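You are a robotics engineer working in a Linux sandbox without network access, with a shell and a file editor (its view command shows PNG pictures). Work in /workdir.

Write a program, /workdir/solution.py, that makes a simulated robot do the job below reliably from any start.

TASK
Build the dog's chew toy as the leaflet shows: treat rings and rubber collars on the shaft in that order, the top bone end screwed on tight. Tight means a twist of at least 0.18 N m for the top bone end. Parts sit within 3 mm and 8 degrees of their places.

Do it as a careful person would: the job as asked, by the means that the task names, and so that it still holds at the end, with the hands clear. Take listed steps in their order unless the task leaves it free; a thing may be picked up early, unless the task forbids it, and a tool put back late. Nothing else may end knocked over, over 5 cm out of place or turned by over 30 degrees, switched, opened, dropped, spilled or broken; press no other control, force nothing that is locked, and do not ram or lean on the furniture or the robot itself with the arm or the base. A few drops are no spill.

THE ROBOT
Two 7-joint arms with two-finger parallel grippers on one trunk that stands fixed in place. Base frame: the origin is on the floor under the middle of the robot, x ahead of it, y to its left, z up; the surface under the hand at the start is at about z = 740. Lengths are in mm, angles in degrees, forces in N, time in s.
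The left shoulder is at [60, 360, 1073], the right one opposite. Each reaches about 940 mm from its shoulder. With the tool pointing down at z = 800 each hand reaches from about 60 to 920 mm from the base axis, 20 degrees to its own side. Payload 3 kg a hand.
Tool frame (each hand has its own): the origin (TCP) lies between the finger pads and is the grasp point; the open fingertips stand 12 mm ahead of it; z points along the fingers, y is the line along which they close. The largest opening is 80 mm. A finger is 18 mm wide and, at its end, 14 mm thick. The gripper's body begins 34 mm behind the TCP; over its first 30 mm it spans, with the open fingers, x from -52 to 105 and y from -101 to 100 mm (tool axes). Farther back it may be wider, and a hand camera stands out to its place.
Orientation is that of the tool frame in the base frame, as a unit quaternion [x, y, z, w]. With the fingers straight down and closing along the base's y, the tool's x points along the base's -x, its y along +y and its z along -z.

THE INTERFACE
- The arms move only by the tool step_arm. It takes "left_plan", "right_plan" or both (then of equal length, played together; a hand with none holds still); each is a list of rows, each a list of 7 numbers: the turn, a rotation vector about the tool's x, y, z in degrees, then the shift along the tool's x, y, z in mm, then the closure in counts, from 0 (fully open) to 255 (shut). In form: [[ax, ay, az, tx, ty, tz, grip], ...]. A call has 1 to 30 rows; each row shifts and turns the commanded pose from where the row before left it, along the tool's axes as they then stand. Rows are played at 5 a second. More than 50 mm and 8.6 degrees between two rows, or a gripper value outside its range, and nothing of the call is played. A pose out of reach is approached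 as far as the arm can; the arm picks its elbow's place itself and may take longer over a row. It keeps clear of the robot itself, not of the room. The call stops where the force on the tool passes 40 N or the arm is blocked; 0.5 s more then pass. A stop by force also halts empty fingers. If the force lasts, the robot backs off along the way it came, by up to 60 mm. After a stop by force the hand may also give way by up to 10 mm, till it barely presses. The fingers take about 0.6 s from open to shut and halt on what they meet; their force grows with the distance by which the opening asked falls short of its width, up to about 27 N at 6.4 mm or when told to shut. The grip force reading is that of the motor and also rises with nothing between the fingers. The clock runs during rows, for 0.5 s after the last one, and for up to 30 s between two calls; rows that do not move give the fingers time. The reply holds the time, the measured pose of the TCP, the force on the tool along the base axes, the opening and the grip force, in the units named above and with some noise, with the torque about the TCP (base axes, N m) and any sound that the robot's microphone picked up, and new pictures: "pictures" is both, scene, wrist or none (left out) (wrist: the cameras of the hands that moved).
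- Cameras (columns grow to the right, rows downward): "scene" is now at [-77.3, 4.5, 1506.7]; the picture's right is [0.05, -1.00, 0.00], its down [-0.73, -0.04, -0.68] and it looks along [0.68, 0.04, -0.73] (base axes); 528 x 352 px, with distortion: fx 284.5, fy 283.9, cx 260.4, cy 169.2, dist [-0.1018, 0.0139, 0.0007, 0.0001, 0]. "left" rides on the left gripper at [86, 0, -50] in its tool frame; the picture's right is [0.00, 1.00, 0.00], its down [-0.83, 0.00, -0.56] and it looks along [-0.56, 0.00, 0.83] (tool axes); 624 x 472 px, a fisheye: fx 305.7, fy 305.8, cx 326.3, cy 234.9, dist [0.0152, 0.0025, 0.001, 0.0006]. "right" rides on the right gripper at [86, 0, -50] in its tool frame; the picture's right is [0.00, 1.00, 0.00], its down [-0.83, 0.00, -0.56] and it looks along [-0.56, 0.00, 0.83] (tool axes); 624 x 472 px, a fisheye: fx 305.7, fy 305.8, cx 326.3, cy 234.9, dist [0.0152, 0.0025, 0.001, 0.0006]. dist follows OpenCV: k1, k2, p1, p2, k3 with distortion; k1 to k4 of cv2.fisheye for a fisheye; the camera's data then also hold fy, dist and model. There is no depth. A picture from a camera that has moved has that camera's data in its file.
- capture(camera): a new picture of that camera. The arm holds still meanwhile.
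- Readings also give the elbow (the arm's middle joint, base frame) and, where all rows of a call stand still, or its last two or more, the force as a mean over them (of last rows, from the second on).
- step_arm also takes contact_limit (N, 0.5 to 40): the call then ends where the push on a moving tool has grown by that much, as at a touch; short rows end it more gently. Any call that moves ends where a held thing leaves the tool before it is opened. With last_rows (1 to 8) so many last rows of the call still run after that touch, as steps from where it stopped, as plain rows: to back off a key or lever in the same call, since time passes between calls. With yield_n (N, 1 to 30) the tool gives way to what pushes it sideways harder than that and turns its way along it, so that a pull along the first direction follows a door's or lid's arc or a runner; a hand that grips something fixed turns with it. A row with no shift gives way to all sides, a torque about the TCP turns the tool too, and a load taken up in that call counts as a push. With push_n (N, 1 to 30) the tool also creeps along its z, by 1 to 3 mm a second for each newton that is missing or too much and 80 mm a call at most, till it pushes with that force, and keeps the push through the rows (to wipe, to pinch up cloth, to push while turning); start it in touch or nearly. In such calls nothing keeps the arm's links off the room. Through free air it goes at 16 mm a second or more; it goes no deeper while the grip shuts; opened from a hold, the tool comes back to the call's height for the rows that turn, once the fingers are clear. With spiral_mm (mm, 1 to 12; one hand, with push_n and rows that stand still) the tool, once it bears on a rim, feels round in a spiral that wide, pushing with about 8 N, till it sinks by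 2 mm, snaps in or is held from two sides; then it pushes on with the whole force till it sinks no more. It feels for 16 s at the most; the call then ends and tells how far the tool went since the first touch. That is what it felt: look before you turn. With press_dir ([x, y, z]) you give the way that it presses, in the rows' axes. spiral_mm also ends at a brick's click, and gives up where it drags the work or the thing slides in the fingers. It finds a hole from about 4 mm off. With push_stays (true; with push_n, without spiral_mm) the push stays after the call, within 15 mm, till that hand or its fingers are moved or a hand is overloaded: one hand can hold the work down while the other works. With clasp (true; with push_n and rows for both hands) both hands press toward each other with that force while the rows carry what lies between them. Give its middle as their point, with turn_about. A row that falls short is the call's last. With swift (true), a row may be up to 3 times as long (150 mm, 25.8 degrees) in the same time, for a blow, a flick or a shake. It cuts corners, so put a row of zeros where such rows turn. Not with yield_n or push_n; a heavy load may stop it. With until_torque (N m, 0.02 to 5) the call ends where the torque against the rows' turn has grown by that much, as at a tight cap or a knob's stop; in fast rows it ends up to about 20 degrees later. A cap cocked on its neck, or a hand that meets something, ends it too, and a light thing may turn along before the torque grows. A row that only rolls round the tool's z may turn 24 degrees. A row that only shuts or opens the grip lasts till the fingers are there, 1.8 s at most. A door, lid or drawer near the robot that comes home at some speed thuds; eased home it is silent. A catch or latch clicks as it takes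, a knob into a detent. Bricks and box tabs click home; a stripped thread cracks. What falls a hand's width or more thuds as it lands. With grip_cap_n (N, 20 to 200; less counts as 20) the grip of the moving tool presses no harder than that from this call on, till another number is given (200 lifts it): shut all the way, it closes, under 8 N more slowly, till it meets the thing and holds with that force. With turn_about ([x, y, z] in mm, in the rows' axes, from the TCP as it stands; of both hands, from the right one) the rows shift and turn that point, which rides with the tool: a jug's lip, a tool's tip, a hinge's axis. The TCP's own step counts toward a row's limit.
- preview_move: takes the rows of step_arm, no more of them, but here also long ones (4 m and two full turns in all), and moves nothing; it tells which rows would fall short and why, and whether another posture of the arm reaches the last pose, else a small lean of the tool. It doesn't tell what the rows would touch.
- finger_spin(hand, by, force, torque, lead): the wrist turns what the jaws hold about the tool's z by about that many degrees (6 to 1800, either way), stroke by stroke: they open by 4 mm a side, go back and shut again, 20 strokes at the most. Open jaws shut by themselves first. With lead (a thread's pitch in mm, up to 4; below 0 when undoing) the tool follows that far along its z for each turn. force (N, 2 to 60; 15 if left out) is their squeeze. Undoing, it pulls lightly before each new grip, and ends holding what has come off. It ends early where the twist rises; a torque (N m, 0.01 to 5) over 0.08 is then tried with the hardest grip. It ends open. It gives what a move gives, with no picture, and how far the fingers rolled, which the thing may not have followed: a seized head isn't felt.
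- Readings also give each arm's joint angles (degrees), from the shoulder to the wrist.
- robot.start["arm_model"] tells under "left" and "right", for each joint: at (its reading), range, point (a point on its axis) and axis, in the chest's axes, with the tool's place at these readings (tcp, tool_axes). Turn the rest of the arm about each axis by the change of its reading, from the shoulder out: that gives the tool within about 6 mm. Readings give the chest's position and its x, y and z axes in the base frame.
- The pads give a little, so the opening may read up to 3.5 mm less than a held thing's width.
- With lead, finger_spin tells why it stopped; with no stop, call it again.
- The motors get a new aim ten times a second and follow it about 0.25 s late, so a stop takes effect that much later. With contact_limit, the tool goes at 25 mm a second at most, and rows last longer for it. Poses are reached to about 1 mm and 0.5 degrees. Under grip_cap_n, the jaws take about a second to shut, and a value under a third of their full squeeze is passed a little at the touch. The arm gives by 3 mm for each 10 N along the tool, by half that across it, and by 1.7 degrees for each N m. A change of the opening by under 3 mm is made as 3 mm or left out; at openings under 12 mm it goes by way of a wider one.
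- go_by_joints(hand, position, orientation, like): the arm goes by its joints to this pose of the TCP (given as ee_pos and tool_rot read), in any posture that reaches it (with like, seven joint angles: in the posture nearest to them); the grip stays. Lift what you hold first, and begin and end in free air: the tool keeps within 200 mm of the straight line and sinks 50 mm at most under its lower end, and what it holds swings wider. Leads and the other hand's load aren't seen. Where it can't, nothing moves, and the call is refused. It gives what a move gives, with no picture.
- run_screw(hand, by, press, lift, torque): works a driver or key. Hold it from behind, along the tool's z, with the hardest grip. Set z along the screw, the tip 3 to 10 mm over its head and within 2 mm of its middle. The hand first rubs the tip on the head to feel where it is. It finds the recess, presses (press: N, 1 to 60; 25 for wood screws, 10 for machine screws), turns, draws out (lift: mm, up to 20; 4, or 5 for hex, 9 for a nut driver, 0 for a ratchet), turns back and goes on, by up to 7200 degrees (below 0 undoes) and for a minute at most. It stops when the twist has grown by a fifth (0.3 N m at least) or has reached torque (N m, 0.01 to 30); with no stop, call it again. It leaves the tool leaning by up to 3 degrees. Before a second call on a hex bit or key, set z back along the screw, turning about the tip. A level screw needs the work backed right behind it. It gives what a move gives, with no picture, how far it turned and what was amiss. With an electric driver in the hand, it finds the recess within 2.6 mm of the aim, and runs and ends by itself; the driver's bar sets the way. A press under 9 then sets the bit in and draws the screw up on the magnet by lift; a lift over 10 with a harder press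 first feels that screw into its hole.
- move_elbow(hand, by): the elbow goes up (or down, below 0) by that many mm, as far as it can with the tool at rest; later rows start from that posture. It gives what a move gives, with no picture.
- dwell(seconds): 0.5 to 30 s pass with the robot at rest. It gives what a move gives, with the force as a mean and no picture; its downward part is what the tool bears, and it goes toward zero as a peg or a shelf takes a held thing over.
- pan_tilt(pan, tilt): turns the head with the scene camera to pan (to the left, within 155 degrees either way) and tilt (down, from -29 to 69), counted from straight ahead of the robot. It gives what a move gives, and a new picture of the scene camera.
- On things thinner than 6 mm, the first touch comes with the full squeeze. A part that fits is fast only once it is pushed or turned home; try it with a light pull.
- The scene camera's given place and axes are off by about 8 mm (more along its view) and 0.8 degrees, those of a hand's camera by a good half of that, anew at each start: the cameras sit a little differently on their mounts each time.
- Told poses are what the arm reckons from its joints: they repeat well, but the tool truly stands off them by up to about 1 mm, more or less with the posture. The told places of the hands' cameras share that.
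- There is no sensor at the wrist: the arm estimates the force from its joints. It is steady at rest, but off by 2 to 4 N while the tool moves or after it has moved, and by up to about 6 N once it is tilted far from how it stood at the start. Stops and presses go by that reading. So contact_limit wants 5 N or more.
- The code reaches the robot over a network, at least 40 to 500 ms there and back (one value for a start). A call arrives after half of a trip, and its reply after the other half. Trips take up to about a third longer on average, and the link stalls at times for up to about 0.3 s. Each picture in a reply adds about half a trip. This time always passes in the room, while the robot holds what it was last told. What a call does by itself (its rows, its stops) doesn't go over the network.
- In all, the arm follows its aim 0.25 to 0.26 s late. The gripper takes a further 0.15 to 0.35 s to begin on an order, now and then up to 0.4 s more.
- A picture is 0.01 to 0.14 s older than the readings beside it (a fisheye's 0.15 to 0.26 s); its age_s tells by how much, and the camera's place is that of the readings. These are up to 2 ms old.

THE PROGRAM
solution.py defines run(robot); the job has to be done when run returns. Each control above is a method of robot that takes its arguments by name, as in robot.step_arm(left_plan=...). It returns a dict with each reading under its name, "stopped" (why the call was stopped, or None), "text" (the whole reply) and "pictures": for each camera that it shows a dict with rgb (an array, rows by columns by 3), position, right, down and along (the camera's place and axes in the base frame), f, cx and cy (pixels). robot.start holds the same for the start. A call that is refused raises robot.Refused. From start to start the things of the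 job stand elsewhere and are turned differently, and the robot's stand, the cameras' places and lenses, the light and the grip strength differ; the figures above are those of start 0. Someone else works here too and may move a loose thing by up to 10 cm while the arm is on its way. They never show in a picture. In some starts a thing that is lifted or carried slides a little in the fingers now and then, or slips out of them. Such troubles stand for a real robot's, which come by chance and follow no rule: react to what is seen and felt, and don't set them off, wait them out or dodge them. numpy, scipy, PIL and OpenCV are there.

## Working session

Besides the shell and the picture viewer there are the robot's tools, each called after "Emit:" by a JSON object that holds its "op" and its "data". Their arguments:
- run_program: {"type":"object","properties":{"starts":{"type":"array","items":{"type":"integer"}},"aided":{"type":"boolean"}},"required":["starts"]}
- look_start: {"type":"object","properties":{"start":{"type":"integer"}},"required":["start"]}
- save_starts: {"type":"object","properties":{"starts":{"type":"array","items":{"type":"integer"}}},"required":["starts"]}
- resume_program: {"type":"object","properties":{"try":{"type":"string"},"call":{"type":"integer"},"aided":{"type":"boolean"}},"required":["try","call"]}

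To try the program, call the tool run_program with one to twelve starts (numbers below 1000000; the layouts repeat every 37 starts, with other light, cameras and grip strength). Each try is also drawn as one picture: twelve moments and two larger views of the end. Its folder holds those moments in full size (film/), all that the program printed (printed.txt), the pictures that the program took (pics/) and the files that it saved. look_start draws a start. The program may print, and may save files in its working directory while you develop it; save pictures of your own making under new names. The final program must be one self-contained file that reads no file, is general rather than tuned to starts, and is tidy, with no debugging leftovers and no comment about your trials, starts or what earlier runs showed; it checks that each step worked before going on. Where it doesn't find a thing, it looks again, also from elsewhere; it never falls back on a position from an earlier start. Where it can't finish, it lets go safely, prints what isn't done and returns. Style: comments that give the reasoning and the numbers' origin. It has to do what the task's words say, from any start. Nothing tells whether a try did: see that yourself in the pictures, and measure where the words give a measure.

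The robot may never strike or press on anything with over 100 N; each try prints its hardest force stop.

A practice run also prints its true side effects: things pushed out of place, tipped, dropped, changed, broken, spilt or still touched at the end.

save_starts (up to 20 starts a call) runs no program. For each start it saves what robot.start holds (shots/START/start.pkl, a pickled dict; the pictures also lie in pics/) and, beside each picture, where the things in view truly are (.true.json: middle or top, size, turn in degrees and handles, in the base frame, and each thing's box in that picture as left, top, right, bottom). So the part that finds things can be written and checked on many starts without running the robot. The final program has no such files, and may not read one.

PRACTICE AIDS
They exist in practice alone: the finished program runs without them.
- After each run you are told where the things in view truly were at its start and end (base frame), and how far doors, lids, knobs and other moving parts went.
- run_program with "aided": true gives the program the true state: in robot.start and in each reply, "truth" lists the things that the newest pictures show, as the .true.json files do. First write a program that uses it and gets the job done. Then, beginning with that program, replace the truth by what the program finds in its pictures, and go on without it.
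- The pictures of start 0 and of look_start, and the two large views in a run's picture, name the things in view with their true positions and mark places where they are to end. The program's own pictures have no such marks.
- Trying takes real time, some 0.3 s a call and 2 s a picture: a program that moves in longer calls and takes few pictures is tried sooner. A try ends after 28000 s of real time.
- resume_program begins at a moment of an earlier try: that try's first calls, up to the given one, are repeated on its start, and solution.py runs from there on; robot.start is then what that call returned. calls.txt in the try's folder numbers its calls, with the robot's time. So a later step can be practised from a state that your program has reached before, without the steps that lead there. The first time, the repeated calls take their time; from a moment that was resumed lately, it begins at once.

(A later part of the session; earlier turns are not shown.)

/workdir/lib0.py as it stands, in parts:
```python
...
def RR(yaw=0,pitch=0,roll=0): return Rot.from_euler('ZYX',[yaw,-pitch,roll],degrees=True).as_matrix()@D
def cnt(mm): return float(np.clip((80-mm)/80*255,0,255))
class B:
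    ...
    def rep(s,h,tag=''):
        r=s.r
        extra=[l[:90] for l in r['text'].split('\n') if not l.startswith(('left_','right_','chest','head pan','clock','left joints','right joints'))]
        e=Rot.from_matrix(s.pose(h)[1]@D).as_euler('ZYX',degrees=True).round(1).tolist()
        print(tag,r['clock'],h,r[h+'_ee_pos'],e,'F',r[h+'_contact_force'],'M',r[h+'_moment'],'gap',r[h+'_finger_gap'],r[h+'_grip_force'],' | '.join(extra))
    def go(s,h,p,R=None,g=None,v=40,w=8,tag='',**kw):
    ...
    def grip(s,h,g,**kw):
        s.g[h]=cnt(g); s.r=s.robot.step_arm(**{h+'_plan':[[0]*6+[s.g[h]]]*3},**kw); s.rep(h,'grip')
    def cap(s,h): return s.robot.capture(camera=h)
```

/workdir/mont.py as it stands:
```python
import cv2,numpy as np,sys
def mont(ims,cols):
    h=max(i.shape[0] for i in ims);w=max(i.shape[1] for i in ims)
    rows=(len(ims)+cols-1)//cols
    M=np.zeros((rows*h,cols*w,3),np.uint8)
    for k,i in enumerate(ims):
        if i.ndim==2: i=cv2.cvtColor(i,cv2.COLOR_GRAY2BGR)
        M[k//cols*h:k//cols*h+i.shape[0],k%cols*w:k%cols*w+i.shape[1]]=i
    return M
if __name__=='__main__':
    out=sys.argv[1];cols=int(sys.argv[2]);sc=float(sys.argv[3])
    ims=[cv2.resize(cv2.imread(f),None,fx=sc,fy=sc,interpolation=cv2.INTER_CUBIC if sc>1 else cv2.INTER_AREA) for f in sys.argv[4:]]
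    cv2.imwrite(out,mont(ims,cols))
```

View /workdir/v/a.png

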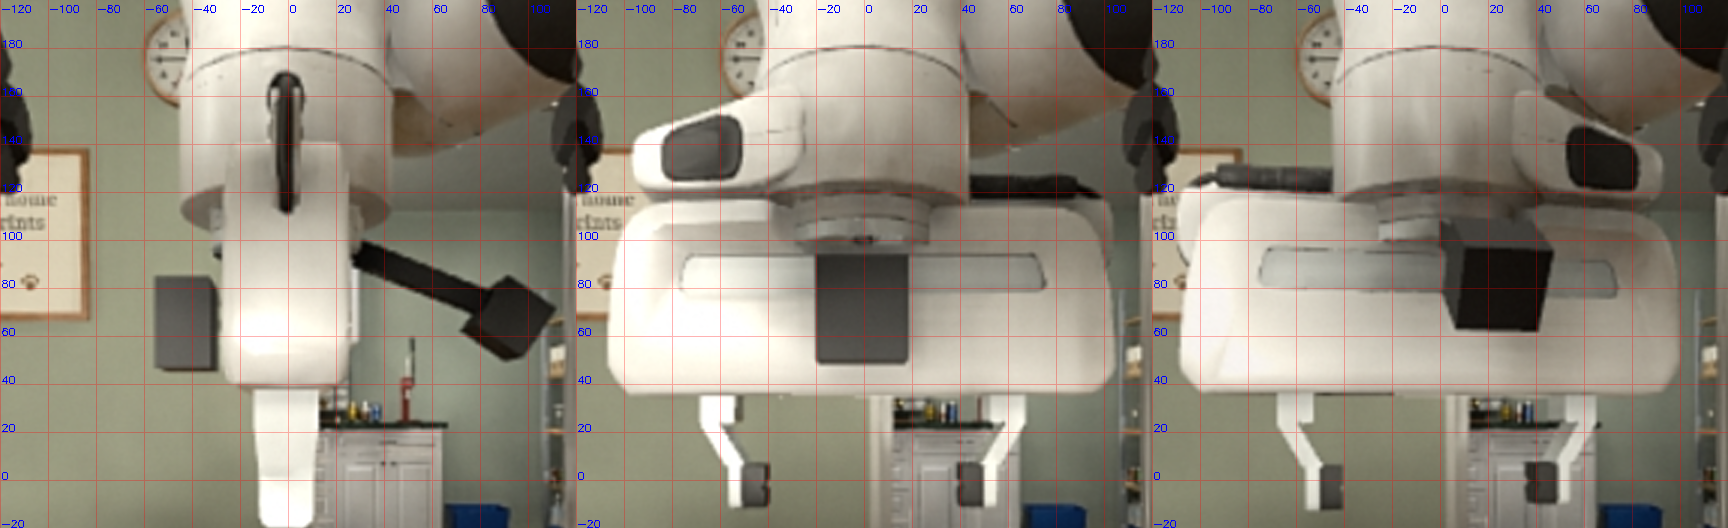

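```bash
cd /workdir; cat > hold.py <<'E'
import numpy as np
from scipy.spatial.transform import Rotation as Rot
from scipy.optimize import differential_evolution
D=np.diag([-1.,1,-1])
def box(x,y,z,s=4):
    g=[np.linspace(a,b,max(2,int((b-a)/s)+1)) for a,b in (x,y,z)]
    P=np.stack(np.meshgrid(*g,indexing='ij'),-1); m=np.zeros(P.shape[:3],bool)
    m[[0,-1]]=1;m[:,[0,-1]]=1;m[:,:,[0,-1]]=1
    return P[m]
cam=box((-12,12),(-13,13),(-13,13),6)@Rot.from_euler('y',-34,degrees=True).as_matrix().T+[92,0,-64]
t=np.linspace(0,1,10)[:,None]; stalk=np.array([28,0,-95])*(1-t)+np.array([82,0,-70])*t
a=np.linspace(0,6.28,24); fl=np.concatenate([np.c_[45*np.cos(a),45*np.sin(a),np.full(24,z)] for z in(-108,-130,-160,-200)])
body=np.concatenate([box((-18,18),(-101,101),(-50,-34),7),box((-26,26),(-101,101),(-95,-45),8),box((-52,-28),(-17,17),(-80,-45),6),cam,stalk+[0,4,4],stalk+[0,-4,4],fl])
def fingers(g):
    tip=np.concatenate([box((-9,9),(g/2+3,g/2+14),(-8,12),3),box((-9,9),(g/2+10,g/2+26),(-34,-8),5)])
    return np.concatenate([tip,tip*[1,-1,1]])
def cyl(P,c,r,z0,z1,rr=0):
    d=np.hypot(P[:,0]-c[0],P[:,1]-c[1])-r+rr; h=np.abs(P[:,2]-(z0+z1)/2)-(z1-z0)/2+rr
    return np.hypot(np.maximum(d,0),np.maximum(h,0))+np.minimum(np.maximum(d,h),0)-rr
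def toy(P,top):
    d=[cyl(P,(0,0),25,26,107),cyl(P,(0,0),21,107,122),cyl(P,(0,0),17,0,26,4),cyl(P,(26,0),20,0,26,7)]
    for tt in top:
        u=26*np.array([np.cos(np.radians(tt)),np.sin(np.radians(tt))])
        d+=[cyl(P,u,20,122,148,7),cyl(P,-u,20,122,148,7)]
    return np.min(d,0)
def pose(v):
    # jaw axis: yaw v0, elevation v1; spin about it v2; lobe centre in tool x,z = v3,v4
    R=Rot.from_euler('ZXY',v[:3],degrees=True).as_matrix()@D
    return np.array([-26,0,13])-R@np.array([v[3],0,v[4]]),R
def clear(v,full=False,top=(-15,-45)):
    p,R=pose(v); B=body@R.T+p; F=np.concatenate([fingers(42),fingers(52)])@R.T+p
    c=[toy(B,top).min(),B[:,2].min(),toy(F,top).min()+3,F[:,2].min()+3]
    return c if full else min(c)
if __name__=='__main__':
  for lim in (0,10,20,30,40):
    for side in (0,180):
        r=differential_evolution(lambda v:-clear(v),[(side-60,side+60),(-lim-.1,lim+.1),(-80,80),(-5,5),(-3,8)],seed=1,maxiter=40,popsize=12,polish=False)
        p,R=pose(r.x); print(lim,side,r.x.round(1),np.round(clear(r.x,True),1),p.round(1),R[:,2].round(2))
E
time python3 hold.py
```

```text
0 0 [ -0.4  -0.1 -37.3  -5.    8. ] [-4.  -4.  15.1  4.3] [-34.8   0.1  16.3] [ 0.61 -0.01 -0.8 ]
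0 180 [199.4   0.   21.9   3.6  -1.9] [-4.9 32.3  7.2 -1.6] [-28.5  -0.9   9.9] [ 0.35  0.12 -0.93]
10 0 [ -0.1   0.  -37.3  -4.9   7.9] [-4.1 -4.1 15.1  4.3] [-34.7   0.   16.3] [ 0.61 -0.   -0.8 ]
10 180 [140.7  -9.3  28.7   3.6   8. ] [ 0.  22.8  0.1  0.1] [-32.    3.8  18.2] [ 0.46 -0.19 -0.87]
20 0 [-29.9  17.5 -37.3   3.1   8. ] [-2.8 -2.4 -2.8 -2.5] [-29.3  -0.9  20.8] [ 0.64 -0.1  -0.76]
20 180 [178.  -13.5  52.5  -5.    8. ] [1.2 4.2 2.9 1.2] [-29.4  -1.9  21.6] [ 0.8   0.11 -0.59]
30 0 [-29.7  17.8 -36.9   3.1   7.8] [-2.8 -2.  -2.9 -2.7] [-29.2  -1.   20.7] [ 0.64 -0.09 -0.76]
30 180 [170.3 -13.5  53.7  -5.    8. ] [1.2 2.7 1.5 1.2] [-29.8  -1.4  21.5] [ 0.82  0.   -0.58]
40 0 [-29.9  17.7 -36.8   2.9   8. ] [-2.7 -1.8 -2.7 -2.8] [-29.4  -0.9  20.7] [ 0.64 -0.09 -0.76]
40 180 [174.8 -13.5  52.5  -5.    8. ] [1.3 4.1 2.  1.2] [-29.5  -1.7  21.6] [ 0.8   0.07 -0.59]
real	0m21.119s
user	0m21.245s
sys	0m0.044s
```

```bash
cd /workdir; cat >> lib0.py <<'E'
    def goc(s,h,p,R=None,tol=1.5,**kw):
        if R is None: R=s.pose(h)[1]
        for i in range(3):
            s.go(h,p,R,**kw)
            if np.linalg.norm(s.pose(h)[0]-p)<tol or s.r['stopped']: break
E
cat > e3.py <<'E'
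def run(robot):
    b=B(robot); b.g={'left':cnt(65),'right':255}
    h='right'
    def tr(c):
        r=b.cap(c); T={t['name']:t for t in r['truth'] if 'bone' in t['name']}; print('    ',[(t['centre'],t['yaw'],t['tilt']) for t in T.values()]); return T
    p,R=b.pose(h)
    b.grip(h,60)
    b.goc(h,p+[0,0,35]); TT=tr('left'); T=TT['top bone end']
    yaw=(T['yaw']-20)%180+20
    y0=Rot.from_matrix(b.pose(h)[1]@D).as_euler('ZYX',degrees=True)[0]
    b.r=robot.step_arm(right_plan=[[0,0,-(yaw-y0)/12,0,0,0,b.g[h]]]*12)
    b.goc(h,np.array([*T['centre'][:2],T['centre'][2]+4]),RR(yaw),v=10)
    b.grip(h,0)
    p,R=b.pose(h); b.goc(h,p+[0,0,60],v=10); TT=tr('left'); S=TT['bone shaft']
    a=(S['yaw']+180)%180-180
    u=np.array([np.cos(np.radians(a)),np.sin(np.radians(a)),0]); c=np.array(S['centre'])-[0,0,54]
    R=RR(a,60)
    b.goc('left',c-30*u-60*R[:,2],R,g=60); b.cap('left')
    b.goc('left',c-28*u-2*R[:,2],R,v=5,contact_limit=6); b.grip('left',0); tr('left')
    for k in range(40):
        b.r=robot.step_arm(right_plan=[[0,0,1.5,0,0,0,255]]*2+[[0]*6+[255]]*3); b.rep(h,'turn'); print('     L',b.r['left_moment'],b.r['left_finger_gap'])
        if k%3==2: tr('left')
E
cat lib0.py e3.py > solution.py
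```

```text
(no output)
```

Emit:
{"op": "resume_program", "data": {"try": "runs/009_start0", "call": 201, "aided": true}}

```text
start 0: the program ran to its end; ended at 454 s after 67 calls; force stops 0; side effects: gnaw shaft is still touched; gnaw end is still touched; picture: runs/012_start0/film.png
truly, at the start (base frame, mm): bone shaft middle [635.0, 45.0, 819.0], turned -91.0 degrees; rawhide ring middle [734.0, -166.0, 756.0], turned -116.0 degrees; blue rubber collar middle [546.0, 86.0, 759.0], turned -93.0 degrees; sweet potato ring middle [729.0, 211.0, 756.0], turned 5.0 degrees; green rubber collar middle [558.0, -237.0, 759.0], turned -133.0 degrees; sweet potato ring middle [548.0, -33.0, 756.0], turned 124.0 degrees; purple rubber collar middle [586.0, 190.0, 759.0], turned 94.0 degrees; rawhide ring middle [642.0, -149.0, 756.0], turned 96.0 degrees; red rubber collar middle [721.0, -64.0, 759.0], turned 99.0 degrees; top bone end middle [808.0, -65.0, 765.0], turned -112.0 degrees; chew toy parts board middle [685.0, 44.0, 746.0], turned -91.0 degrees
truly, at the end (base frame, mm): bone shaft middle [640.0, 44.0, 878.0], turned 84.0 degrees; rawhide ring middle [642.0, 44.0, 914.0], turned 44.0 degrees; blue rubber collar middle [638.0, 44.0, 854.0], turned 89.0 degrees; sweet potato ring middle [639.0, 44.0, 866.0], turned 180.0 degrees; green rubber collar middle [640.0, 43.0, 878.0], turned 39.0 degrees; sweet potato ring middle [640.0, 44.0, 890.0], turned -65.0 degrees; purple rubber collar middle [641.0, 44.0, 902.0], turned -99.0 degrees; rawhide ring middle [637.0, 43.0, 842.0], turned -90.0 degrees; red rubber collar middle [643.0, 44.0, 926.0], turned -108.0 degrees; top bone end middle [645.0, 44.0, 946.0], turned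 31.0 degrees; chew toy parts board middle [685.0, 44.0, 746.0], turned -91.0 degrees; chew toy leaflet middle [1011.0, -99.0, 873.0], turned -94.0 degrees
-3.2, -1.4] M [-0.39, 0.58, 1.02] gap 32.6 24.9 
     L [-0.4, -0.27, -0.66] 41.3
turn 430.2 right [643.5, 44.6, 950.3] [18.1, 1.1, -0.5] F [-7.9, -3.2, -1.2] M [-0.42, 0.58, 0.99] gap 32.6 24.5 
     L [-0.4, -0.26, -0.64] 40.6
     [([640.0, 44.0, 878.0], 83.0, 4), ([644.0, 44.0, 946.0], 33.0, 4)]
turn 432.2 right [643.5, 44.4, 950.3] [17.9, 1.1, -0.6] F [-6.7, -2.9, -2.6] M [-0.48, 0.46, 0.93] gap 32.6 24.9 
     L [-0.35, -0.31, -0.62] 40.3
turn 433.9 right [643.4, 44.3, 950.6] [17.7, 1.0, -0.7] F [-6.3, -3.0, -2.1] M [-0.5, 0.54, 0.8] gap 32.6 25.1 
     L [-0.36, -0.3, -0.5] 40.3
turn 435.6 right [643.5, 44.3, 950.6] [17.6, 1.0, -0.5] F [-6.1, -3.1, -2.1] M [-0.49, 0.52, 0.74] gap 32.6 24.7 
     L [-0.38, -0.31, -0.45] 40.3
     [([640.0, 44.0, 878.0], 83.0, 4), ([644.0, 44.0, 946.0], 32.0, 4)]
turn 437.5 right [643.6, 44.3, 950.6] [17.5, 0.9, -0.6] F [-5.8, -3.1, -2.3] M [-0.48, 0.52, 0.69] gap 32.6 24.6 
     L [-0.38, -0.32, -0.39] 40.0
turn 439.2 right [643.8, 44.2, 950.4] [17.4, 0.9, -0.6] F [-5.8, -3.1, -2.1] M [-0.47, 0.5, 0.65] gap 32.6 25.0 
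     L [-0.39, -0.32, -0.36] 40.0
turn 440.9 right [643.8, 44.2, 950.4] [17.4, 0.8, -0.6] F [-5.8, -3.1, -2.3] M [-0.47, 0.46, 0.62] gap 32.6 24.8 
     L [-0.4, -0.33, -0.35] 40.0
     [([640.0, 44.0, 878.0], 84.0, 4), ([645.0, 44.0, 946.0], 32.0, 4)]
turn 442.9 right [643.9, 44.2, 950.4] [17.2, 0.8, -0.6] F [-5.7, -2.9, -2.2] M [-0.5, 0.45, 0.6] gap 32.6 24.7 
     L [-0.39, -0.31, -0.31] 40.0
turn 444.7 right [643.9, 44.2, 950.4] [17.2, 0.8, -0.6] F [-5.7, -3.1, -2.4] M [-0.44, 0.42, 0.59] gap 32.6 24.6 
     L [-0.42, -0.3, -0.29] 40.0
turn 446.4 right [643.9, 44.2, 950.4] [17.2, 0.7, -0.6] F [-5.6, -2.9, -2.6] M [-0.47, 0.4, 0.58] gap 32.6 25.2 
     L [-0.41, -0.29, -0.3] 40.0
     [([640.0, 44.0, 878.0], 84.0, 4), ([645.0, 44.0, 946.0], 31.0, 4)]
turn 448.4 right [644.0, 44.2, 950.5] [17.2, 0.7, -0.6] F [-5.5, -3.0, -2.4] M [-0.44, 0.41, 0.57] gap 32.6 25.1 
     L [-0.43, -0.28, -0.29] 40.0
turn 450.1 right [644.0, 44.2, 950.5] [17.2, 0.7, -0.6] F [-5.5, -3.1, -2.3] M [-0.41, 0.4, 0.56] gap 32.6 24.6 
     L [-0.47, -0.29, -0.26] 40.0
turn 451.8 right [644.0, 44.2, 950.5] [17.2, 0.7, -0.6] F [-5.4, -3.0, -2.4] M [-0.44, 0.39, 0.55] gap 32.6 24.3 
     L [-0.44, -0.28, -0.26] 40.0
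     [([640.0, 44.0, 878.0], 84.0, 4), ([645.0, 44.0, 946.0], 31.0, 4)]
turn 453.8 right [644.1, 44.2, 950.5] [17.2, 0.7, -0.6] F [-5.3, -2.9, -2.5] M [-0.44, 0.37, 0.54] gap 32.6 25.2 
     L [-0.45, -0.3, -0.24] 40.0
```

```bash
cd /workdir; cut -c1-200 runs/012_start0/printed.txt | sed 's/right //; s/F \[[^]]*\]//' | awk '/^turn/{printf "%s %s %s %s %s\n",$6,$12,$14,$16,$17 $18 $19 $20; next} /^     L/{next} {print}' | head -90
```

```text
grip 363.2 [645.4, 46.5, 887.3] [-93.2, 0.1, 0.1]  M [-0.12, 0.03, 0.0] gap 59.5 0.0 
 364.3 [644.3, 46.9, 916.7] [-93.2, 0.1, 0.1]  M [-0.07, 0.0, 0.02] gap 59.5 0.1 
 365.4 [645.4, 46.7, 922.5] [-93.3, 0.1, 0.1]  M [-0.07, -0.14, 0.01] gap 59.5 0.0 
     [([646.0, 45.0, 819.0], 111.0, 0), ([646.0, 45.0, 887.0], 90.0, 0)]
 370.4 [646.2, 45.4, 890.9] [89.6, 0.0, 0.2]  M [-0.16, -0.1, 0.15] gap 59.5 0.1 
grip 372.1 [645.8, 45.6, 891.1] [89.7, -0.0, -0.3]  M [-0.15, -0.12, 0.2] gap 33.6 26.8 
 374.4 [645.9, 45.2, 951.1] [89.7, -0.0, -0.3]  M [-0.01, -0.07, 0.11] gap 33.6 26.9 
     [([646.0, 45.0, 879.0], 111.0, 0), ([647.0, 45.0, 947.0], 90.0, 0)]
 376.3 left [616.3, 121.5, 855.3] [-69.3, -60.0, 0.2]  M [-0.3, -0.35, 0.15] gap 59.8 0.1 
 379.9 left [635.7, 73.0, 825.7] [-69.3, -59.9, 0.1]  M [-0.35, -0.42, 0.17] gap 59.8 0.1 
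grip 381.6 left [635.6, 72.9, 825.7] [-68.5, -59.8, -0.2]  M [-0.36, -0.26, 0.07] gap 39.4 26.8 
     [([647.0, 45.0, 879.0], 111.0, 0), ([647.0, 45.0, 947.0], 90.0, 0)]
[86.6, 0.26] 33.6  
[83.4, 0.37] 33.6  
[80.7, 0.28] 33.6  
     [([646.0, 45.0, 879.0], 111.0, 0), ([647.0, 45.0, 947.0], 85.0, 0)]
[77.4, 0.13] 33.3  
[74.3, 0.16] 33.0  
[71.8, 0.26] 32.6  
     [([646.0, 45.0, 879.0], 111.0, 0), ([646.0, 45.0, 947.0], 84.0, 0)]
[68.8, 0.3] 32.6  
[66.1, 0.6] 32.6  
[63.4, 0.64] 32.6  
     [([646.0, 45.0, 879.0], 109.0, 0), ([646.0, 45.0, 947.0], 78.0, 0)]
[60.1, 0.45] 32.6  
[57.3, 0.54] 32.6  
[54.5, 0.55] 32.6  
     [([644.0, 46.0, 879.0], 103.0, 1), ([645.0, 46.0, 947.0], 69.0, 1)]
[50.9, 0.54] 32.6  
[48.3, 0.51] 32.6  
[45.6, 0.58] 32.6  
     [([642.0, 46.0, 879.0], 96.0, 2), ([644.0, 46.0, 947.0], 60.0, 2)]
[42.9, 0.79] 32.6  
[40.3, 1.02] 32.6  
[37.5, 1.02] 32.6  
     [([641.0, 46.0, 879.0], 92.0, 3), ([644.0, 46.0, 947.0], 52.0, 3)]
[34.3, 1.02] 32.6  
[31.4, 1.2] 32.6  
[28.7, 1.33] 32.6  
     [([640.0, 45.0, 878.0], 88.0, 3), ([644.0, 45.0, 946.0], 43.0, 3)]
[25.7, 1.3] 32.6  
[22.6, 1.29] 32.6  
[19.1, 1.08] 32.6  
     [([639.0, 44.0, 878.0], 82.0, 4), ([644.0, 44.0, 946.0], 34.0, 4)]
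[18.3, 1.09] 32.6  
[18.1, 1.02] 32.6  
[18.1, 0.99] 32.6  
     [([640.0, 44.0, 878.0], 83.0, 4), ([644.0, 44.0, 946.0], 33.0, 4)]
[17.9, 0.93] 32.6  
[17.7, 0.8] 32.6  
[17.6, 0.74] 32.6  
     [([640.0, 44.0, 878.0], 83.0, 4), ([644.0, 44.0, 946.0], 32.0, 4)]
[17.5, 0.69] 32.6  
[17.4, 0.65] 32.6  
[17.4, 0.62] 32.6  
     [([640.0, 44.0, 878.0], 84.0, 4), ([645.0, 44.0, 946.0], 32.0, 4)]
[17.2, 0.6] 32.6  
[17.2, 0.59] 32.6  
[17.2, 0.58] 32.6  
     [([640.0, 44.0, 878.0], 84.0, 4), ([645.0, 44.0, 946.0], 31.0, 4)]
[17.2, 0.57] 32.6  
[17.2, 0.56] 32.6  
[17.2, 0.55] 32.6  
     [([640.0, 44.0, 878.0], 84.0, 4), ([645.0, 44.0, 946.0], 31.0, 4)]
[17.2, 0.54] 32.6  
```

```bash
cd /workdir; grep -i -E "crack|sound|click|stopp|block|reach" runs/012_start0/printed.txt | cut -c1-260 | head; grep -E "^turn" runs/012_start0/printed.txt | sed -n '23,26p' | cut -c1-260;  f=($(ls runs/012_start0/pics/*.png)); python3 mont.py v/a.png 3 1 ${f[2]} ${f[3]} ${f[-1]}
```

```text
turn 423.2 right [642.6, 45.2, 950.2] [22.6, 1.1, -0.2] F [-8.2, -2.4, -2.3] M [-0.29, 0.52, 1.29] gap 32.6 24.7 
turn 424.9 right [643.1, 44.5, 950.7] [19.1, 1.3, -0.4] F [-7.8, -2.8, -2.8] M [-0.41, 0.61, 1.08] gap 32.6 25.2 
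turn 426.8 right [643.3, 44.8, 950.3] [18.3, 1.2, -0.4] F [-8.2, -3.0, -1.3] M [-0.4, 0.62, 1.09] gap 32.6 25.1 
turn 428.5 right [643.4, 44.7, 950.3] [18.1, 1.2, -0.5] F [-8.1, -3.2, -1.4] M [-0.39, 0.58, 1.02] gap 32.6 24.9 
```

View /workdir/v/a.png

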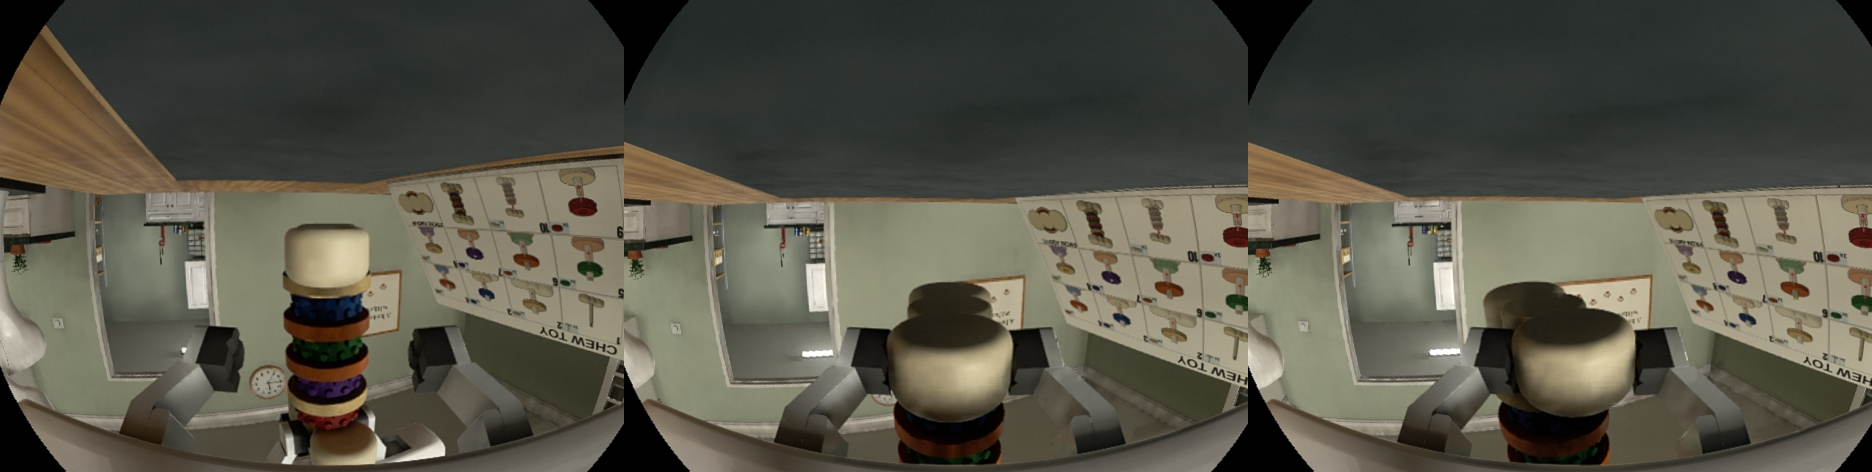

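```bash
cd /workdir; cat > e3.py <<'E'
def run(robot):
    b=B(robot); b.g={'left':cnt(65),'right':255}
    h='right'
    def tr(c):
        r=b.cap(c); T={t['name']:t for t in r['truth'] if 'bone' in t['name']}; print('    ',[(t['centre'],t['yaw'],t['tilt']) for t in T.values()]); return T
    p,R=b.pose(h)
    b.grip(h,60)
    b.goc(h,p+[0,0,35]); TT=tr('left'); T=TT['top bone end']
    yaw=(T['yaw']-20)%180+20
    y0=Rot.from_matrix(b.pose(h)[1]@D).as_euler('ZYX',degrees=True)[0]
    b.r=robot.step_arm(right_plan=[[0,0,-(yaw-y0)/12,0,0,0,b.g[h]]]*12)
    b.goc(h,np.array([*T['centre'][:2],T['centre'][2]+6]),RR(yaw),v=10)
    b.grip(h,0)
    p,R=b.pose(h); b.go(h,p,RR(yaw-45),w=5)
    TT=tr('left'); S=TT['bone shaft']
    a=S['yaw']%180+180-12      # lobe towards the robot
    u=np.array([np.cos(np.radians(a)),np.sin(np.radians(a)),0]); c=np.array(S['centre'])-[0,0,52]
    w=np.array([np.cos(np.radians(a-90)),np.sin(np.radians(a-90)),0])   # way the lobe moves
    R=RR(a+90-360,33)
    q=c+(28+47)*u+(20+14)*w
    b.goc('left',q+60*w+[0,0,60],R,g=80); b.cap('left')
    b.goc('left',q,R,v=5,contact_limit=6); tr('left')
    for k in range(22):
        b.r=robot.step_arm(right_plan=[[0,0,1.5,0,0,0,255]]*2+[[0]*6+[255]]*3,push_n=28); b.rep(h,'turn'); print('     L',b.r['left_contact_force'])
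        if k%2==1: tr('left')
    robot.capture(camera='scene')
E
cat lib0.py e3.py > solution.py
cat > show.sh <<'E'
cut -c1-220 $1/printed.txt | sed 's/right //' | awk '/^turn/{printf "%s %s %s %s F %s %s %s Mz %s ",$3,$4,$5,$6,$10,$11,$12,$16; next} {print}'
E
```

```text
(no output)
```

Emit:
{"op": "resume_program", "data": {"try": "runs/009_start0", "call": 201, "aided": true}}

```text
start 0: the program ran to its end; ended at 425 s after 47 calls; force stops 0; side effects: gnaw shaft is still touched; gnaw end is still touched; picture: runs/013_start0/film.png
truly, at the start (base frame, mm): bone shaft middle [635.0, 45.0, 819.0], turned -91.0 degrees; rawhide ring middle [734.0, -166.0, 756.0], turned -116.0 degrees; blue rubber collar middle [546.0, 86.0, 759.0], turned -93.0 degrees; sweet potato ring middle [729.0, 211.0, 756.0], turned 5.0 degrees; green rubber collar middle [558.0, -237.0, 759.0], turned -133.0 degrees; sweet potato ring middle [548.0, -33.0, 756.0], turned 124.0 degrees; purple rubber collar middle [586.0, 190.0, 759.0], turned 94.0 degrees; rawhide ring middle [642.0, -149.0, 756.0], turned 96.0 degrees; red rubber collar middle [721.0, -64.0, 759.0], turned 99.0 degrees; top bone end middle [808.0, -65.0, 765.0], turned -112.0 degrees; chew toy parts board middle [685.0, 44.0, 746.0], turned -91.0 degrees
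truly, at the end (base frame, mm): bone shaft middle [651.0, 45.0, 819.0], turned 30.0 degrees; rawhide ring middle [651.0, 45.0, 854.0], turned 1.0 degrees; blue rubber collar middle [651.0, 45.0, 794.0], turned 35.0 degrees; sweet potato ring middle [651.0, 45.0, 806.0], turned 126.0 degrees; green rubber collar middle [651.0, 45.0, 818.0], turned -13.0 degrees; sweet potato ring middle [651.0, 45.0, 830.0], turned -113.0 degrees; purple rubber collar middle [651.0, 45.0, 842.0], turned -145.0 degrees; rawhide ring middle [651.0, 45.0, 782.0], turned -145.0 degrees; red rubber collar middle [651.0, 45.0, 866.0], turned -148.0 degrees; top bone end middle [651.0, 45.0, 887.0], turned -6.0 degrees; chew toy parts board middle [685.0, 44.0, 746.0], turned -91.0 degrees; chew toy leaflet middle [1011.0, -99.0, 873.0], turned -94.0 degrees
L [-2.8, 5.7, -1.2]
turn 402.3 right [649.5, 48.1, 892.1] [15.5, -0.8, -0.3] F [2.1, 1.3, 28.4] M [-0.38, -0.07, 0.25] gap 33.0 26.7 
     L [-2.7, 5.5, -1.2]
     [([649.0, 48.0, 819.0], 52.0, 1), ([650.0, 47.0, 887.0], 24.0, 1)]
turn 404.2 right [648.7, 49.0, 889.9] [12.1, -0.9, 0.5] F [0.3, 1.9, 26.1] M [0.04, -0.18, 0.1] gap 33.0 26.9 
     L [-3.1, 4.4, -1.7]
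turn 405.9 right [648.4, 48.8, 888.9] [9.2, -0.8, 0.5] F [-2.6, 0.1, 27.5] M [-0.03, -0.15, 0.27] gap 32.6 27.0 
     L [-2.8, 4.4, -1.5]
     [([649.0, 48.0, 819.0], 51.0, 0), ([649.0, 48.0, 887.0], 23.0, 0)]
turn 407.9 right [648.5, 48.8, 888.7] [6.6, -1.0, 0.7] F [-4.0, -1.1, 29.5] M [0.05, -0.33, 0.23] gap 32.6 27.0 
     L [-2.8, 5.2, -1.7]
turn 410.3 right [648.6, 48.6, 888.5] [3.6, -0.6, 0.7] F [-2.2, 2.3, 28.2] M [-0.05, -0.19, 0.24] gap 32.6 26.7 
     L [-3.4, 6.4, -0.9]
     [([650.0, 48.0, 819.0], 48.0, 0), ([650.0, 48.0, 887.0], 18.0, 0)]
turn 412.1 right [649.2, 47.7, 888.5] [0.5, -0.8, 0.7] F [0.6, 3.4, 28.2] M [-0.23, -0.29, 0.36] gap 32.6 26.8 right hand out of reach, approached as far as the arm can: row 4 (row 4: the arm would mee
     L [-4.0, 5.9, -1.1]
turn 413.7 right [649.6, 47.3, 888.5] [-2.4, -0.8, 0.6] F [0.6, 0.9, 29.1] M [-0.21, 0.1, 0.24] gap 32.6 26.7 
     L [-4.3, 7.0, -1.0]
     [([651.0, 47.0, 819.0], 43.0, 0), ([651.0, 47.0, 887.0], 12.0, 0)]
turn 415.7 right [649.7, 46.9, 888.4] [-5.4, -0.8, 0.6] F [1.5, 0.4, 27.0] M [-0.16, -0.14, 0.53] gap 32.6 26.8 right hand out of reach, approached as far as the arm can: row 5 (row 5: the arm would mee
     L [-5.3, 7.5, -0.9]
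turn 417.4 right [649.9, 46.7, 888.4] [-8.3, -0.8, 0.5] F [-0.3, -2.8, 26.4] M [-0.06, -0.19, 0.5] gap 32.6 27.0 
     L [-6.1, 8.2, -0.9]
     [([651.0, 46.0, 819.0], 39.0, 0), ([651.0, 46.0, 887.0], 6.0, 0)]
turn 419.4 right [649.9, 46.5, 888.4] [-11.3, -0.8, 0.5] F [-0.1, -3.8, 26.6] M [0.09, -0.23, 0.44] gap 32.6 27.0 
     L [-6.5, 8.6, -1.0]
turn 421.0 right [650.0, 46.0, 888.5] [-14.3, -0.7, 0.6] F [1.0, -3.1, 28.2] M [-0.27, 0.01, 0.33] gap 32.6 27.3 
     L [-7.5, 7.5, -1.3]
     [([651.0, 46.0, 819.0], 34.0, 0), ([651.0, 46.0, 887.0], 0.0, 0)]
turn 423.0 right [649.8, 45.6, 888.5] [-17.4, -0.9, 0.5] F [2.3, -3.0, 26.6] M [-0.2, -0.29, 0.45] gap 32.6 27.2 
     L [-9.0, 7.6, -1.1]
turn 424.6 right [650.3, 45.0, 888.4] [-20.3, -0.8, 0.5] F [-0.3, -3.9, 28.9] M [-0.23, -0.17, 0.47] gap 32.6 26.2 
     L [-9.9, 7.6, -1.2]
     [([651.0, 45.0, 819.0], 30.0, 0), ([651.0, 45.0, 887.0], -6.0, 0)]
```

```bash
cd /workdir; sh show.sh runs/013_start0 | tail -42
```

```text
 365.4 [645.4, 46.7, 922.5] [-93.3, 0.1, 0.1] F [-1.5, 0.2, -0.4] M [-0.07, -0.14, 0.01] gap 59.5 0.0 
     [([646.0, 45.0, 819.0], 111.0, 0), ([646.0, 45.0, 887.0], 90.0, 0)]
 370.2 [646.1, 45.5, 892.9] [89.6, -0.0, -0.2] F [-1.1, -0.5, 0.2] M [-0.04, -0.26, 0.06] gap 59.5 0.1 
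grip 371.9 [646.1, 45.5, 893.0] [89.6, -0.0, -0.3] F [-1.3, -0.1, -0.2] M [-0.06, -0.33, 0.08] gap 33.6 26.5 
 374.6 [646.0, 45.2, 893.0] [44.9, 0.1, 0.0] F [0.5, 0.2, -0.1] M [-0.15, -0.24, 0.25] gap 33.6 26.7 
     [([647.0, 45.0, 819.0], 66.0, 0), ([647.0, 45.0, 887.0], 45.0, 0)]
 379.0 left [526.9, 39.4, 827.4] [-36.1, -33.1, 0.0] F [-2.2, 1.8, -0.4] M [-0.39, -0.34, 0.0] gap 80.0 0.1 
 383.9 left [574.9, 3.9, 767.5] [-36.1, -33.0, -0.0] F [-1.7, 0.8, -0.8] M [-0.31, -0.21, 0.04] gap 80.0 0.0 
     [([647.0, 45.0, 819.0], 66.0, 0), ([647.0, 45.0, 887.0], 45.0, 0)]
[647.2, 46.8, 892.8] [41.9, F [-6.8, -3.9, 27.8] Mz -0.14]      L [-1.7, 0.8, -0.8]
[646.6, 47.6, 892.9] [39.2, F [-5.6, -1.7, 26.7] Mz 0.11]      L [-1.8, 0.8, -0.8]
     [([647.0, 48.0, 819.0], 61.0, 1), ([648.0, 48.0, 887.0], 40.0, 1)]
[647.2, 48.1, 892.8] [36.3, F [-6.4, 0.2, 27.9] Mz 0.14]      L [-2.7, 1.4, -1.6]
[647.2, 48.6, 892.8] [33.3, F [-5.9, -1.3, 28.1] Mz 0.2]      L [-3.0, 3.2, -1.7]
     [([647.0, 49.0, 819.0], 58.0, 1), ([649.0, 49.0, 887.0], 34.0, 1)]
[647.0, 48.9, 892.7] [30.5, F [-6.4, 1.0, 27.1] Mz 0.34]      L [-3.0, 4.3, -1.8]
[647.3, 48.8, 892.7] [27.7, F [-4.8, 1.6, 28.0] Mz 0.23]      L [-2.9, 5.3, -1.6]
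     [([648.0, 49.0, 819.0], 56.0, 1), ([649.0, 49.0, 887.0], 29.0, 1)]
[648.3, 48.5, 892.2] [24.4, F [-1.2, 1.1, 28.0] Mz 0.32]      L [-3.0, 5.6, -1.2]
[648.9, 48.7, 892.3] [21.3, F [-2.4, 1.1, 27.9] Mz 0.46]      L [-2.9, 5.7, -1.2]
     [([648.0, 49.0, 819.0], 54.0, 1), ([649.0, 48.0, 887.0], 27.0, 1)]
[649.4, 48.4, 892.2] [18.3, F [0.4, 2.5, 27.6] Mz 0.16]      L [-2.8, 5.7, -1.2]
[649.5, 48.1, 892.1] [15.5, F [2.1, 1.3, 28.4] Mz 0.25]      L [-2.7, 5.5, -1.2]
     [([649.0, 48.0, 819.0], 52.0, 1), ([650.0, 47.0, 887.0], 24.0, 1)]
[648.7, 49.0, 889.9] [12.1, F [0.3, 1.9, 26.1] Mz 0.1]      L [-3.1, 4.4, -1.7]
[648.4, 48.8, 888.9] [9.2, F [-2.6, 0.1, 27.5] Mz 0.27]      L [-2.8, 4.4, -1.5]
     [([649.0, 48.0, 819.0], 51.0, 0), ([649.0, 48.0, 887.0], 23.0, 0)]
[648.5, 48.8, 888.7] [6.6, F [-4.0, -1.1, 29.5] Mz 0.23]      L [-2.8, 5.2, -1.7]
[648.6, 48.6, 888.5] [3.6, F [-2.2, 2.3, 28.2] Mz 0.24]      L [-3.4, 6.4, -0.9]
     [([650.0, 48.0, 819.0], 48.0, 0), ([650.0, 48.0, 887.0], 18.0, 0)]
[649.2, 47.7, 888.5] [0.5, F [0.6, 3.4, 28.2] Mz 0.36]      L [-4.0, 5.9, -1.1]
[649.6, 47.3, 888.5] [-2.4, F [0.6, 0.9, 29.1] Mz 0.24]      L [-4.3, 7.0, -1.0]
     [([651.0, 47.0, 819.0], 43.0, 0), ([651.0, 47.0, 887.0], 12.0, 0)]
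[649.7, 46.9, 888.4] [-5.4, F [1.5, 0.4, 27.0] Mz 0.53]      L [-5.3, 7.5, -0.9]
[649.9, 46.7, 888.4] [-8.3, F [-0.3, -2.8, 26.4] Mz 0.5]      L [-6.1, 8.2, -0.9]
     [([651.0, 46.0, 819.0], 39.0, 0), ([651.0, 46.0, 887.0], 6.0, 0)]
[649.9, 46.5, 888.4] [-11.3, F [-0.1, -3.8, 26.6] Mz 0.44]      L [-6.5, 8.6, -1.0]
[650.0, 46.0, 888.5] [-14.3, F [1.0, -3.1, 28.2] Mz 0.33]      L [-7.5, 7.5, -1.3]
     [([651.0, 46.0, 819.0], 34.0, 0), ([651.0, 46.0, 887.0], 0.0, 0)]
[649.8, 45.6, 888.5] [-17.4, F [2.3, -3.0, 26.6] Mz 0.45]      L [-9.0, 7.6, -1.1]
[650.3, 45.0, 888.4] [-20.3, F [-0.3, -3.9, 28.9] Mz 0.47]      L [-9.9, 7.6, -1.2]
     [([651.0, 45.0, 819.0], 30.0, 0), ([651.0, 45.0, 887.0], -6.0, 0)]
```

```bash
cd /workdir; cat > e3.py <<'E'
def run(robot):
    b=B(robot); b.g={'left':cnt(65),'right':255}
    h='right'
    def tr(c):
        r=b.cap(c); T={t['name']:t for t in r['truth'] if 'bone' in t['name']}; print('    ',[(t['centre'],t['yaw'],t['tilt']) for t in T.values()]); return T
    b.goc(h,np.array([635,45,912.]),RR(149),w=8); T=tr('left')
    d=np.array(T['bone shaft']['centre'])-T['top bone end']['centre']; d[2]=0
    p=b.pose(h)[0]+d
    b.goc(h,p,RR(149)); tr('left')
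    b.go(h,p-[0,0,20],RR(149),v=1.5,contact_limit=5); tr('left')
    for i in range(10):
        for k in range(2 if i else 6):
            b.r=robot.step_arm(right_plan=[[0,0,10,0,0,0,255]]*(9 if i else 3),push_n=6); b.rep(h,'turn')
            if not i: tr('left')
        p,R=b.pose(h)
        b.grip(h,60)
        b.goc(h,p+[0,0,35]); T=tr('left')['top bone end']
        yaw=(T['yaw']-75)%180+75
        y0=(Rot.from_matrix(b.pose(h)[1]@D).as_euler('ZYX',degrees=True)[0]+110)%360-110
        b.r=robot.step_arm(right_plan=[[0,0,-(yaw-y0)/12,0,0,0,b.g[h]]]*12)
        b.go(h,[*T['centre'][:2],T['centre'][2]+5],RR(yaw),v=10,contact_limit=5)
        b.grip(h,0)
E
cat lib0.py e3.py > solution.py
```

```text
(no output)
```

Emit:
{"op": "resume_program", "data": {"try": "runs/008_start0", "call": 134, "aided": true}}

```text
start 0: the program ran to its end; ended at 409 s after 106 calls; force stops 0; side effects: gnaw end is still touched; picture: runs/014_start0/film.png
truly, at the start (base frame, mm): bone shaft middle [635.0, 45.0, 819.0], turned -91.0 degrees; rawhide ring middle [734.0, -166.0, 756.0], turned -116.0 degrees; blue rubber collar middle [546.0, 86.0, 759.0], turned -93.0 degrees; sweet potato ring middle [729.0, 211.0, 756.0], turned 5.0 degrees; green rubber collar middle [558.0, -237.0, 759.0], turned -133.0 degrees; sweet potato ring middle [548.0, -33.0, 756.0], turned 124.0 degrees; purple rubber collar middle [586.0, 190.0, 759.0], turned 94.0 degrees; rawhide ring middle [642.0, -149.0, 756.0], turned 96.0 degrees; red rubber collar middle [721.0, -64.0, 759.0], turned 99.0 degrees; top bone end middle [808.0, -65.0, 765.0], turned -112.0 degrees; chew toy parts board middle [685.0, 44.0, 746.0], turned -91.0 degrees
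truly, at the end (base frame, mm): bone shaft middle [652.0, 50.0, 819.0], turned -80.0 degrees; rawhide ring middle [652.0, 49.0, 854.0], turned -106.0 degrees; blue rubber collar middle [652.0, 49.0, 795.0], turned -80.0 degrees; sweet potato ring middle [652.0, 49.0, 807.0], turned 10.0 degrees; green rubber collar middle [652.0, 50.0, 818.0], turned -127.0 degrees; sweet potato ring middle [652.0, 49.0, 830.0], turned 134.0 degrees; purple rubber collar middle [652.0, 50.0, 842.0], turned 105.0 degrees; rawhide ring middle [652.0, 49.0, 783.0], turned 100.0 degrees; red rubber collar middle [652.0, 50.0, 866.0], turned 108.0 degrees; top bone end middle [652.0, 49.0, 887.0], turned -29.0 degrees; chew toy parts board middle [685.0, 45.0, 746.0], turned -91.0 degrees; chew toy leaflet middle [1011.0, -99.0, 873.0], turned -94.0 degrees; carton leaflet middle [1031.0, 360.0, 873.0], turned 90.0 degrees
 5.8] M [-0.06, 0.16, 0.04] gap 33.6 27.2 
turn 364.2 right [647.3, 51.2, 892.0] [-32.3, -0.3, 0.2] F [-0.9, 0.1, 5.5] M [-0.47, 0.15, -0.02] gap 33.6 26.8 
grip 366.2 right [647.3, 51.6, 891.9] [-32.3, -0.3, 0.1] F [-0.9, -0.3, 0.0] M [0.03, -0.01, 0.04] gap 59.5 0.1 
 367.4 right [647.1, 49.7, 923.6] [-32.3, 0.0, 0.1] F [-0.1, -0.3, -0.6] M [-0.06, 0.02, -0.04] gap 59.5 0.0 
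 368.5 right [647.8, 50.8, 926.6] [-32.3, -0.4, 0.3] F [0.0, 0.5, -0.2] M [-0.1, -0.01, 0.11] gap 59.5 0.1 
     [([648.0, 52.0, 819.0], -121.0, 0), ([648.0, 52.0, 887.0], -32.0, 0)]
 374.1 right [647.9, 52.2, 892.0] [147.8, 0.1, -0.1] F [-0.9, 0.8, -1.1] M [-0.14, -0.09, 0.03] gap 59.5 0.0 
grip 375.8 right [647.6, 52.2, 892.0] [148.0, -0.2, 0.1] F [-0.6, 0.2, -0.1] M [-0.08, -0.01, 0.05] gap 33.6 27.3 
turn 378.2 right [648.6, 52.7, 891.5] [57.7, -0.3, 0.1] F [-0.3, -0.8, 5.6] M [-0.11, -0.25, 0.16] gap 33.6 27.1 
turn 380.7 right [648.4, 52.7, 891.0] [-32.0, 0.1, 0.3] F [-1.4, -1.4, 6.4] M [-0.04, -0.14, 0.12] gap 33.6 26.6 
grip 382.9 right [648.5, 52.6, 891.0] [-32.0, 0.1, 0.2] F [-2.0, -0.7, 0.9] M [-0.02, -0.2, 0.02] gap 59.5 0.0 
 384.0 right [648.0, 52.6, 923.2] [-32.0, 0.1, 0.3] F [-1.2, 1.3, 0.4] M [-0.25, -0.09, 0.09] gap 59.5 0.1 
 385.1 right [648.2, 53.0, 926.1] [-32.2, 0.1, 0.2] F [-1.1, 1.2, -0.2] M [0.06, -0.15, -0.05] gap 59.5 0.1 
     [([650.0, 52.0, 819.0], 98.0, 0), ([650.0, 52.0, 887.0], 150.0, 0)]
 390.6 right [649.7, 52.0, 892.9] [149.7, -0.2, 0.1] F [-0.3, 0.0, -0.1] M [-0.13, -0.02, 0.14] gap 59.5 0.0 
grip 392.3 right [649.7, 52.0, 892.8] [149.7, -0.2, 0.2] F [-0.3, 0.3, -0.1] M [-0.12, -0.03, 0.12] gap 33.6 27.1 
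turn 394.8 right [650.6, 52.4, 892.7] [59.7, -0.4, 0.0] F [-0.7, 0.5, 6.4] M [-0.14, -0.16, 0.08] gap 33.6 27.0 
turn 397.2 right [650.5, 50.7, 892.7] [-30.6, -0.4, -0.0] F [-1.1, -2.3, 6.1] M [-0.06, -0.16, -0.04] gap 33.6 26.9 
grip 399.5 right [650.6, 50.4, 892.6] [-30.7, -0.2, 0.1] F [-2.0, -0.1, 0.2] M [0.08, -0.29, 0.14] gap 60.5 0.0 
 400.8 right [649.5, 52.2, 924.9] [-30.7, 0.1, 0.1] F [-0.2, -0.2, 0.1] M [-0.05, -0.09, 0.09] gap 60.5 0.1 
 401.9 right [650.8, 50.0, 927.1] [-30.7, -0.4, 0.5] F [0.0, 0.0, 0.1] M [0.05, 0.15, 0.03] gap 60.5 0.1 
     [([652.0, 50.0, 819.0], -80.0, 0), ([652.0, 50.0, 887.0], -29.0, 0)]
 407.7 right [651.3, 49.1, 891.9] [150.7, -0.2, 0.1] F [-0.6, -0.4, -1.0] M [0.05, -0.02, -0.05] gap 60.5 0.0 
grip 409.4 right [651.2, 49.4, 892.0] [150.7, -0.2, 0.2] F [-0.4, 0.4, 1.4] M [-0.03, 0.04, -0.06] gap 33.6 27.2
```

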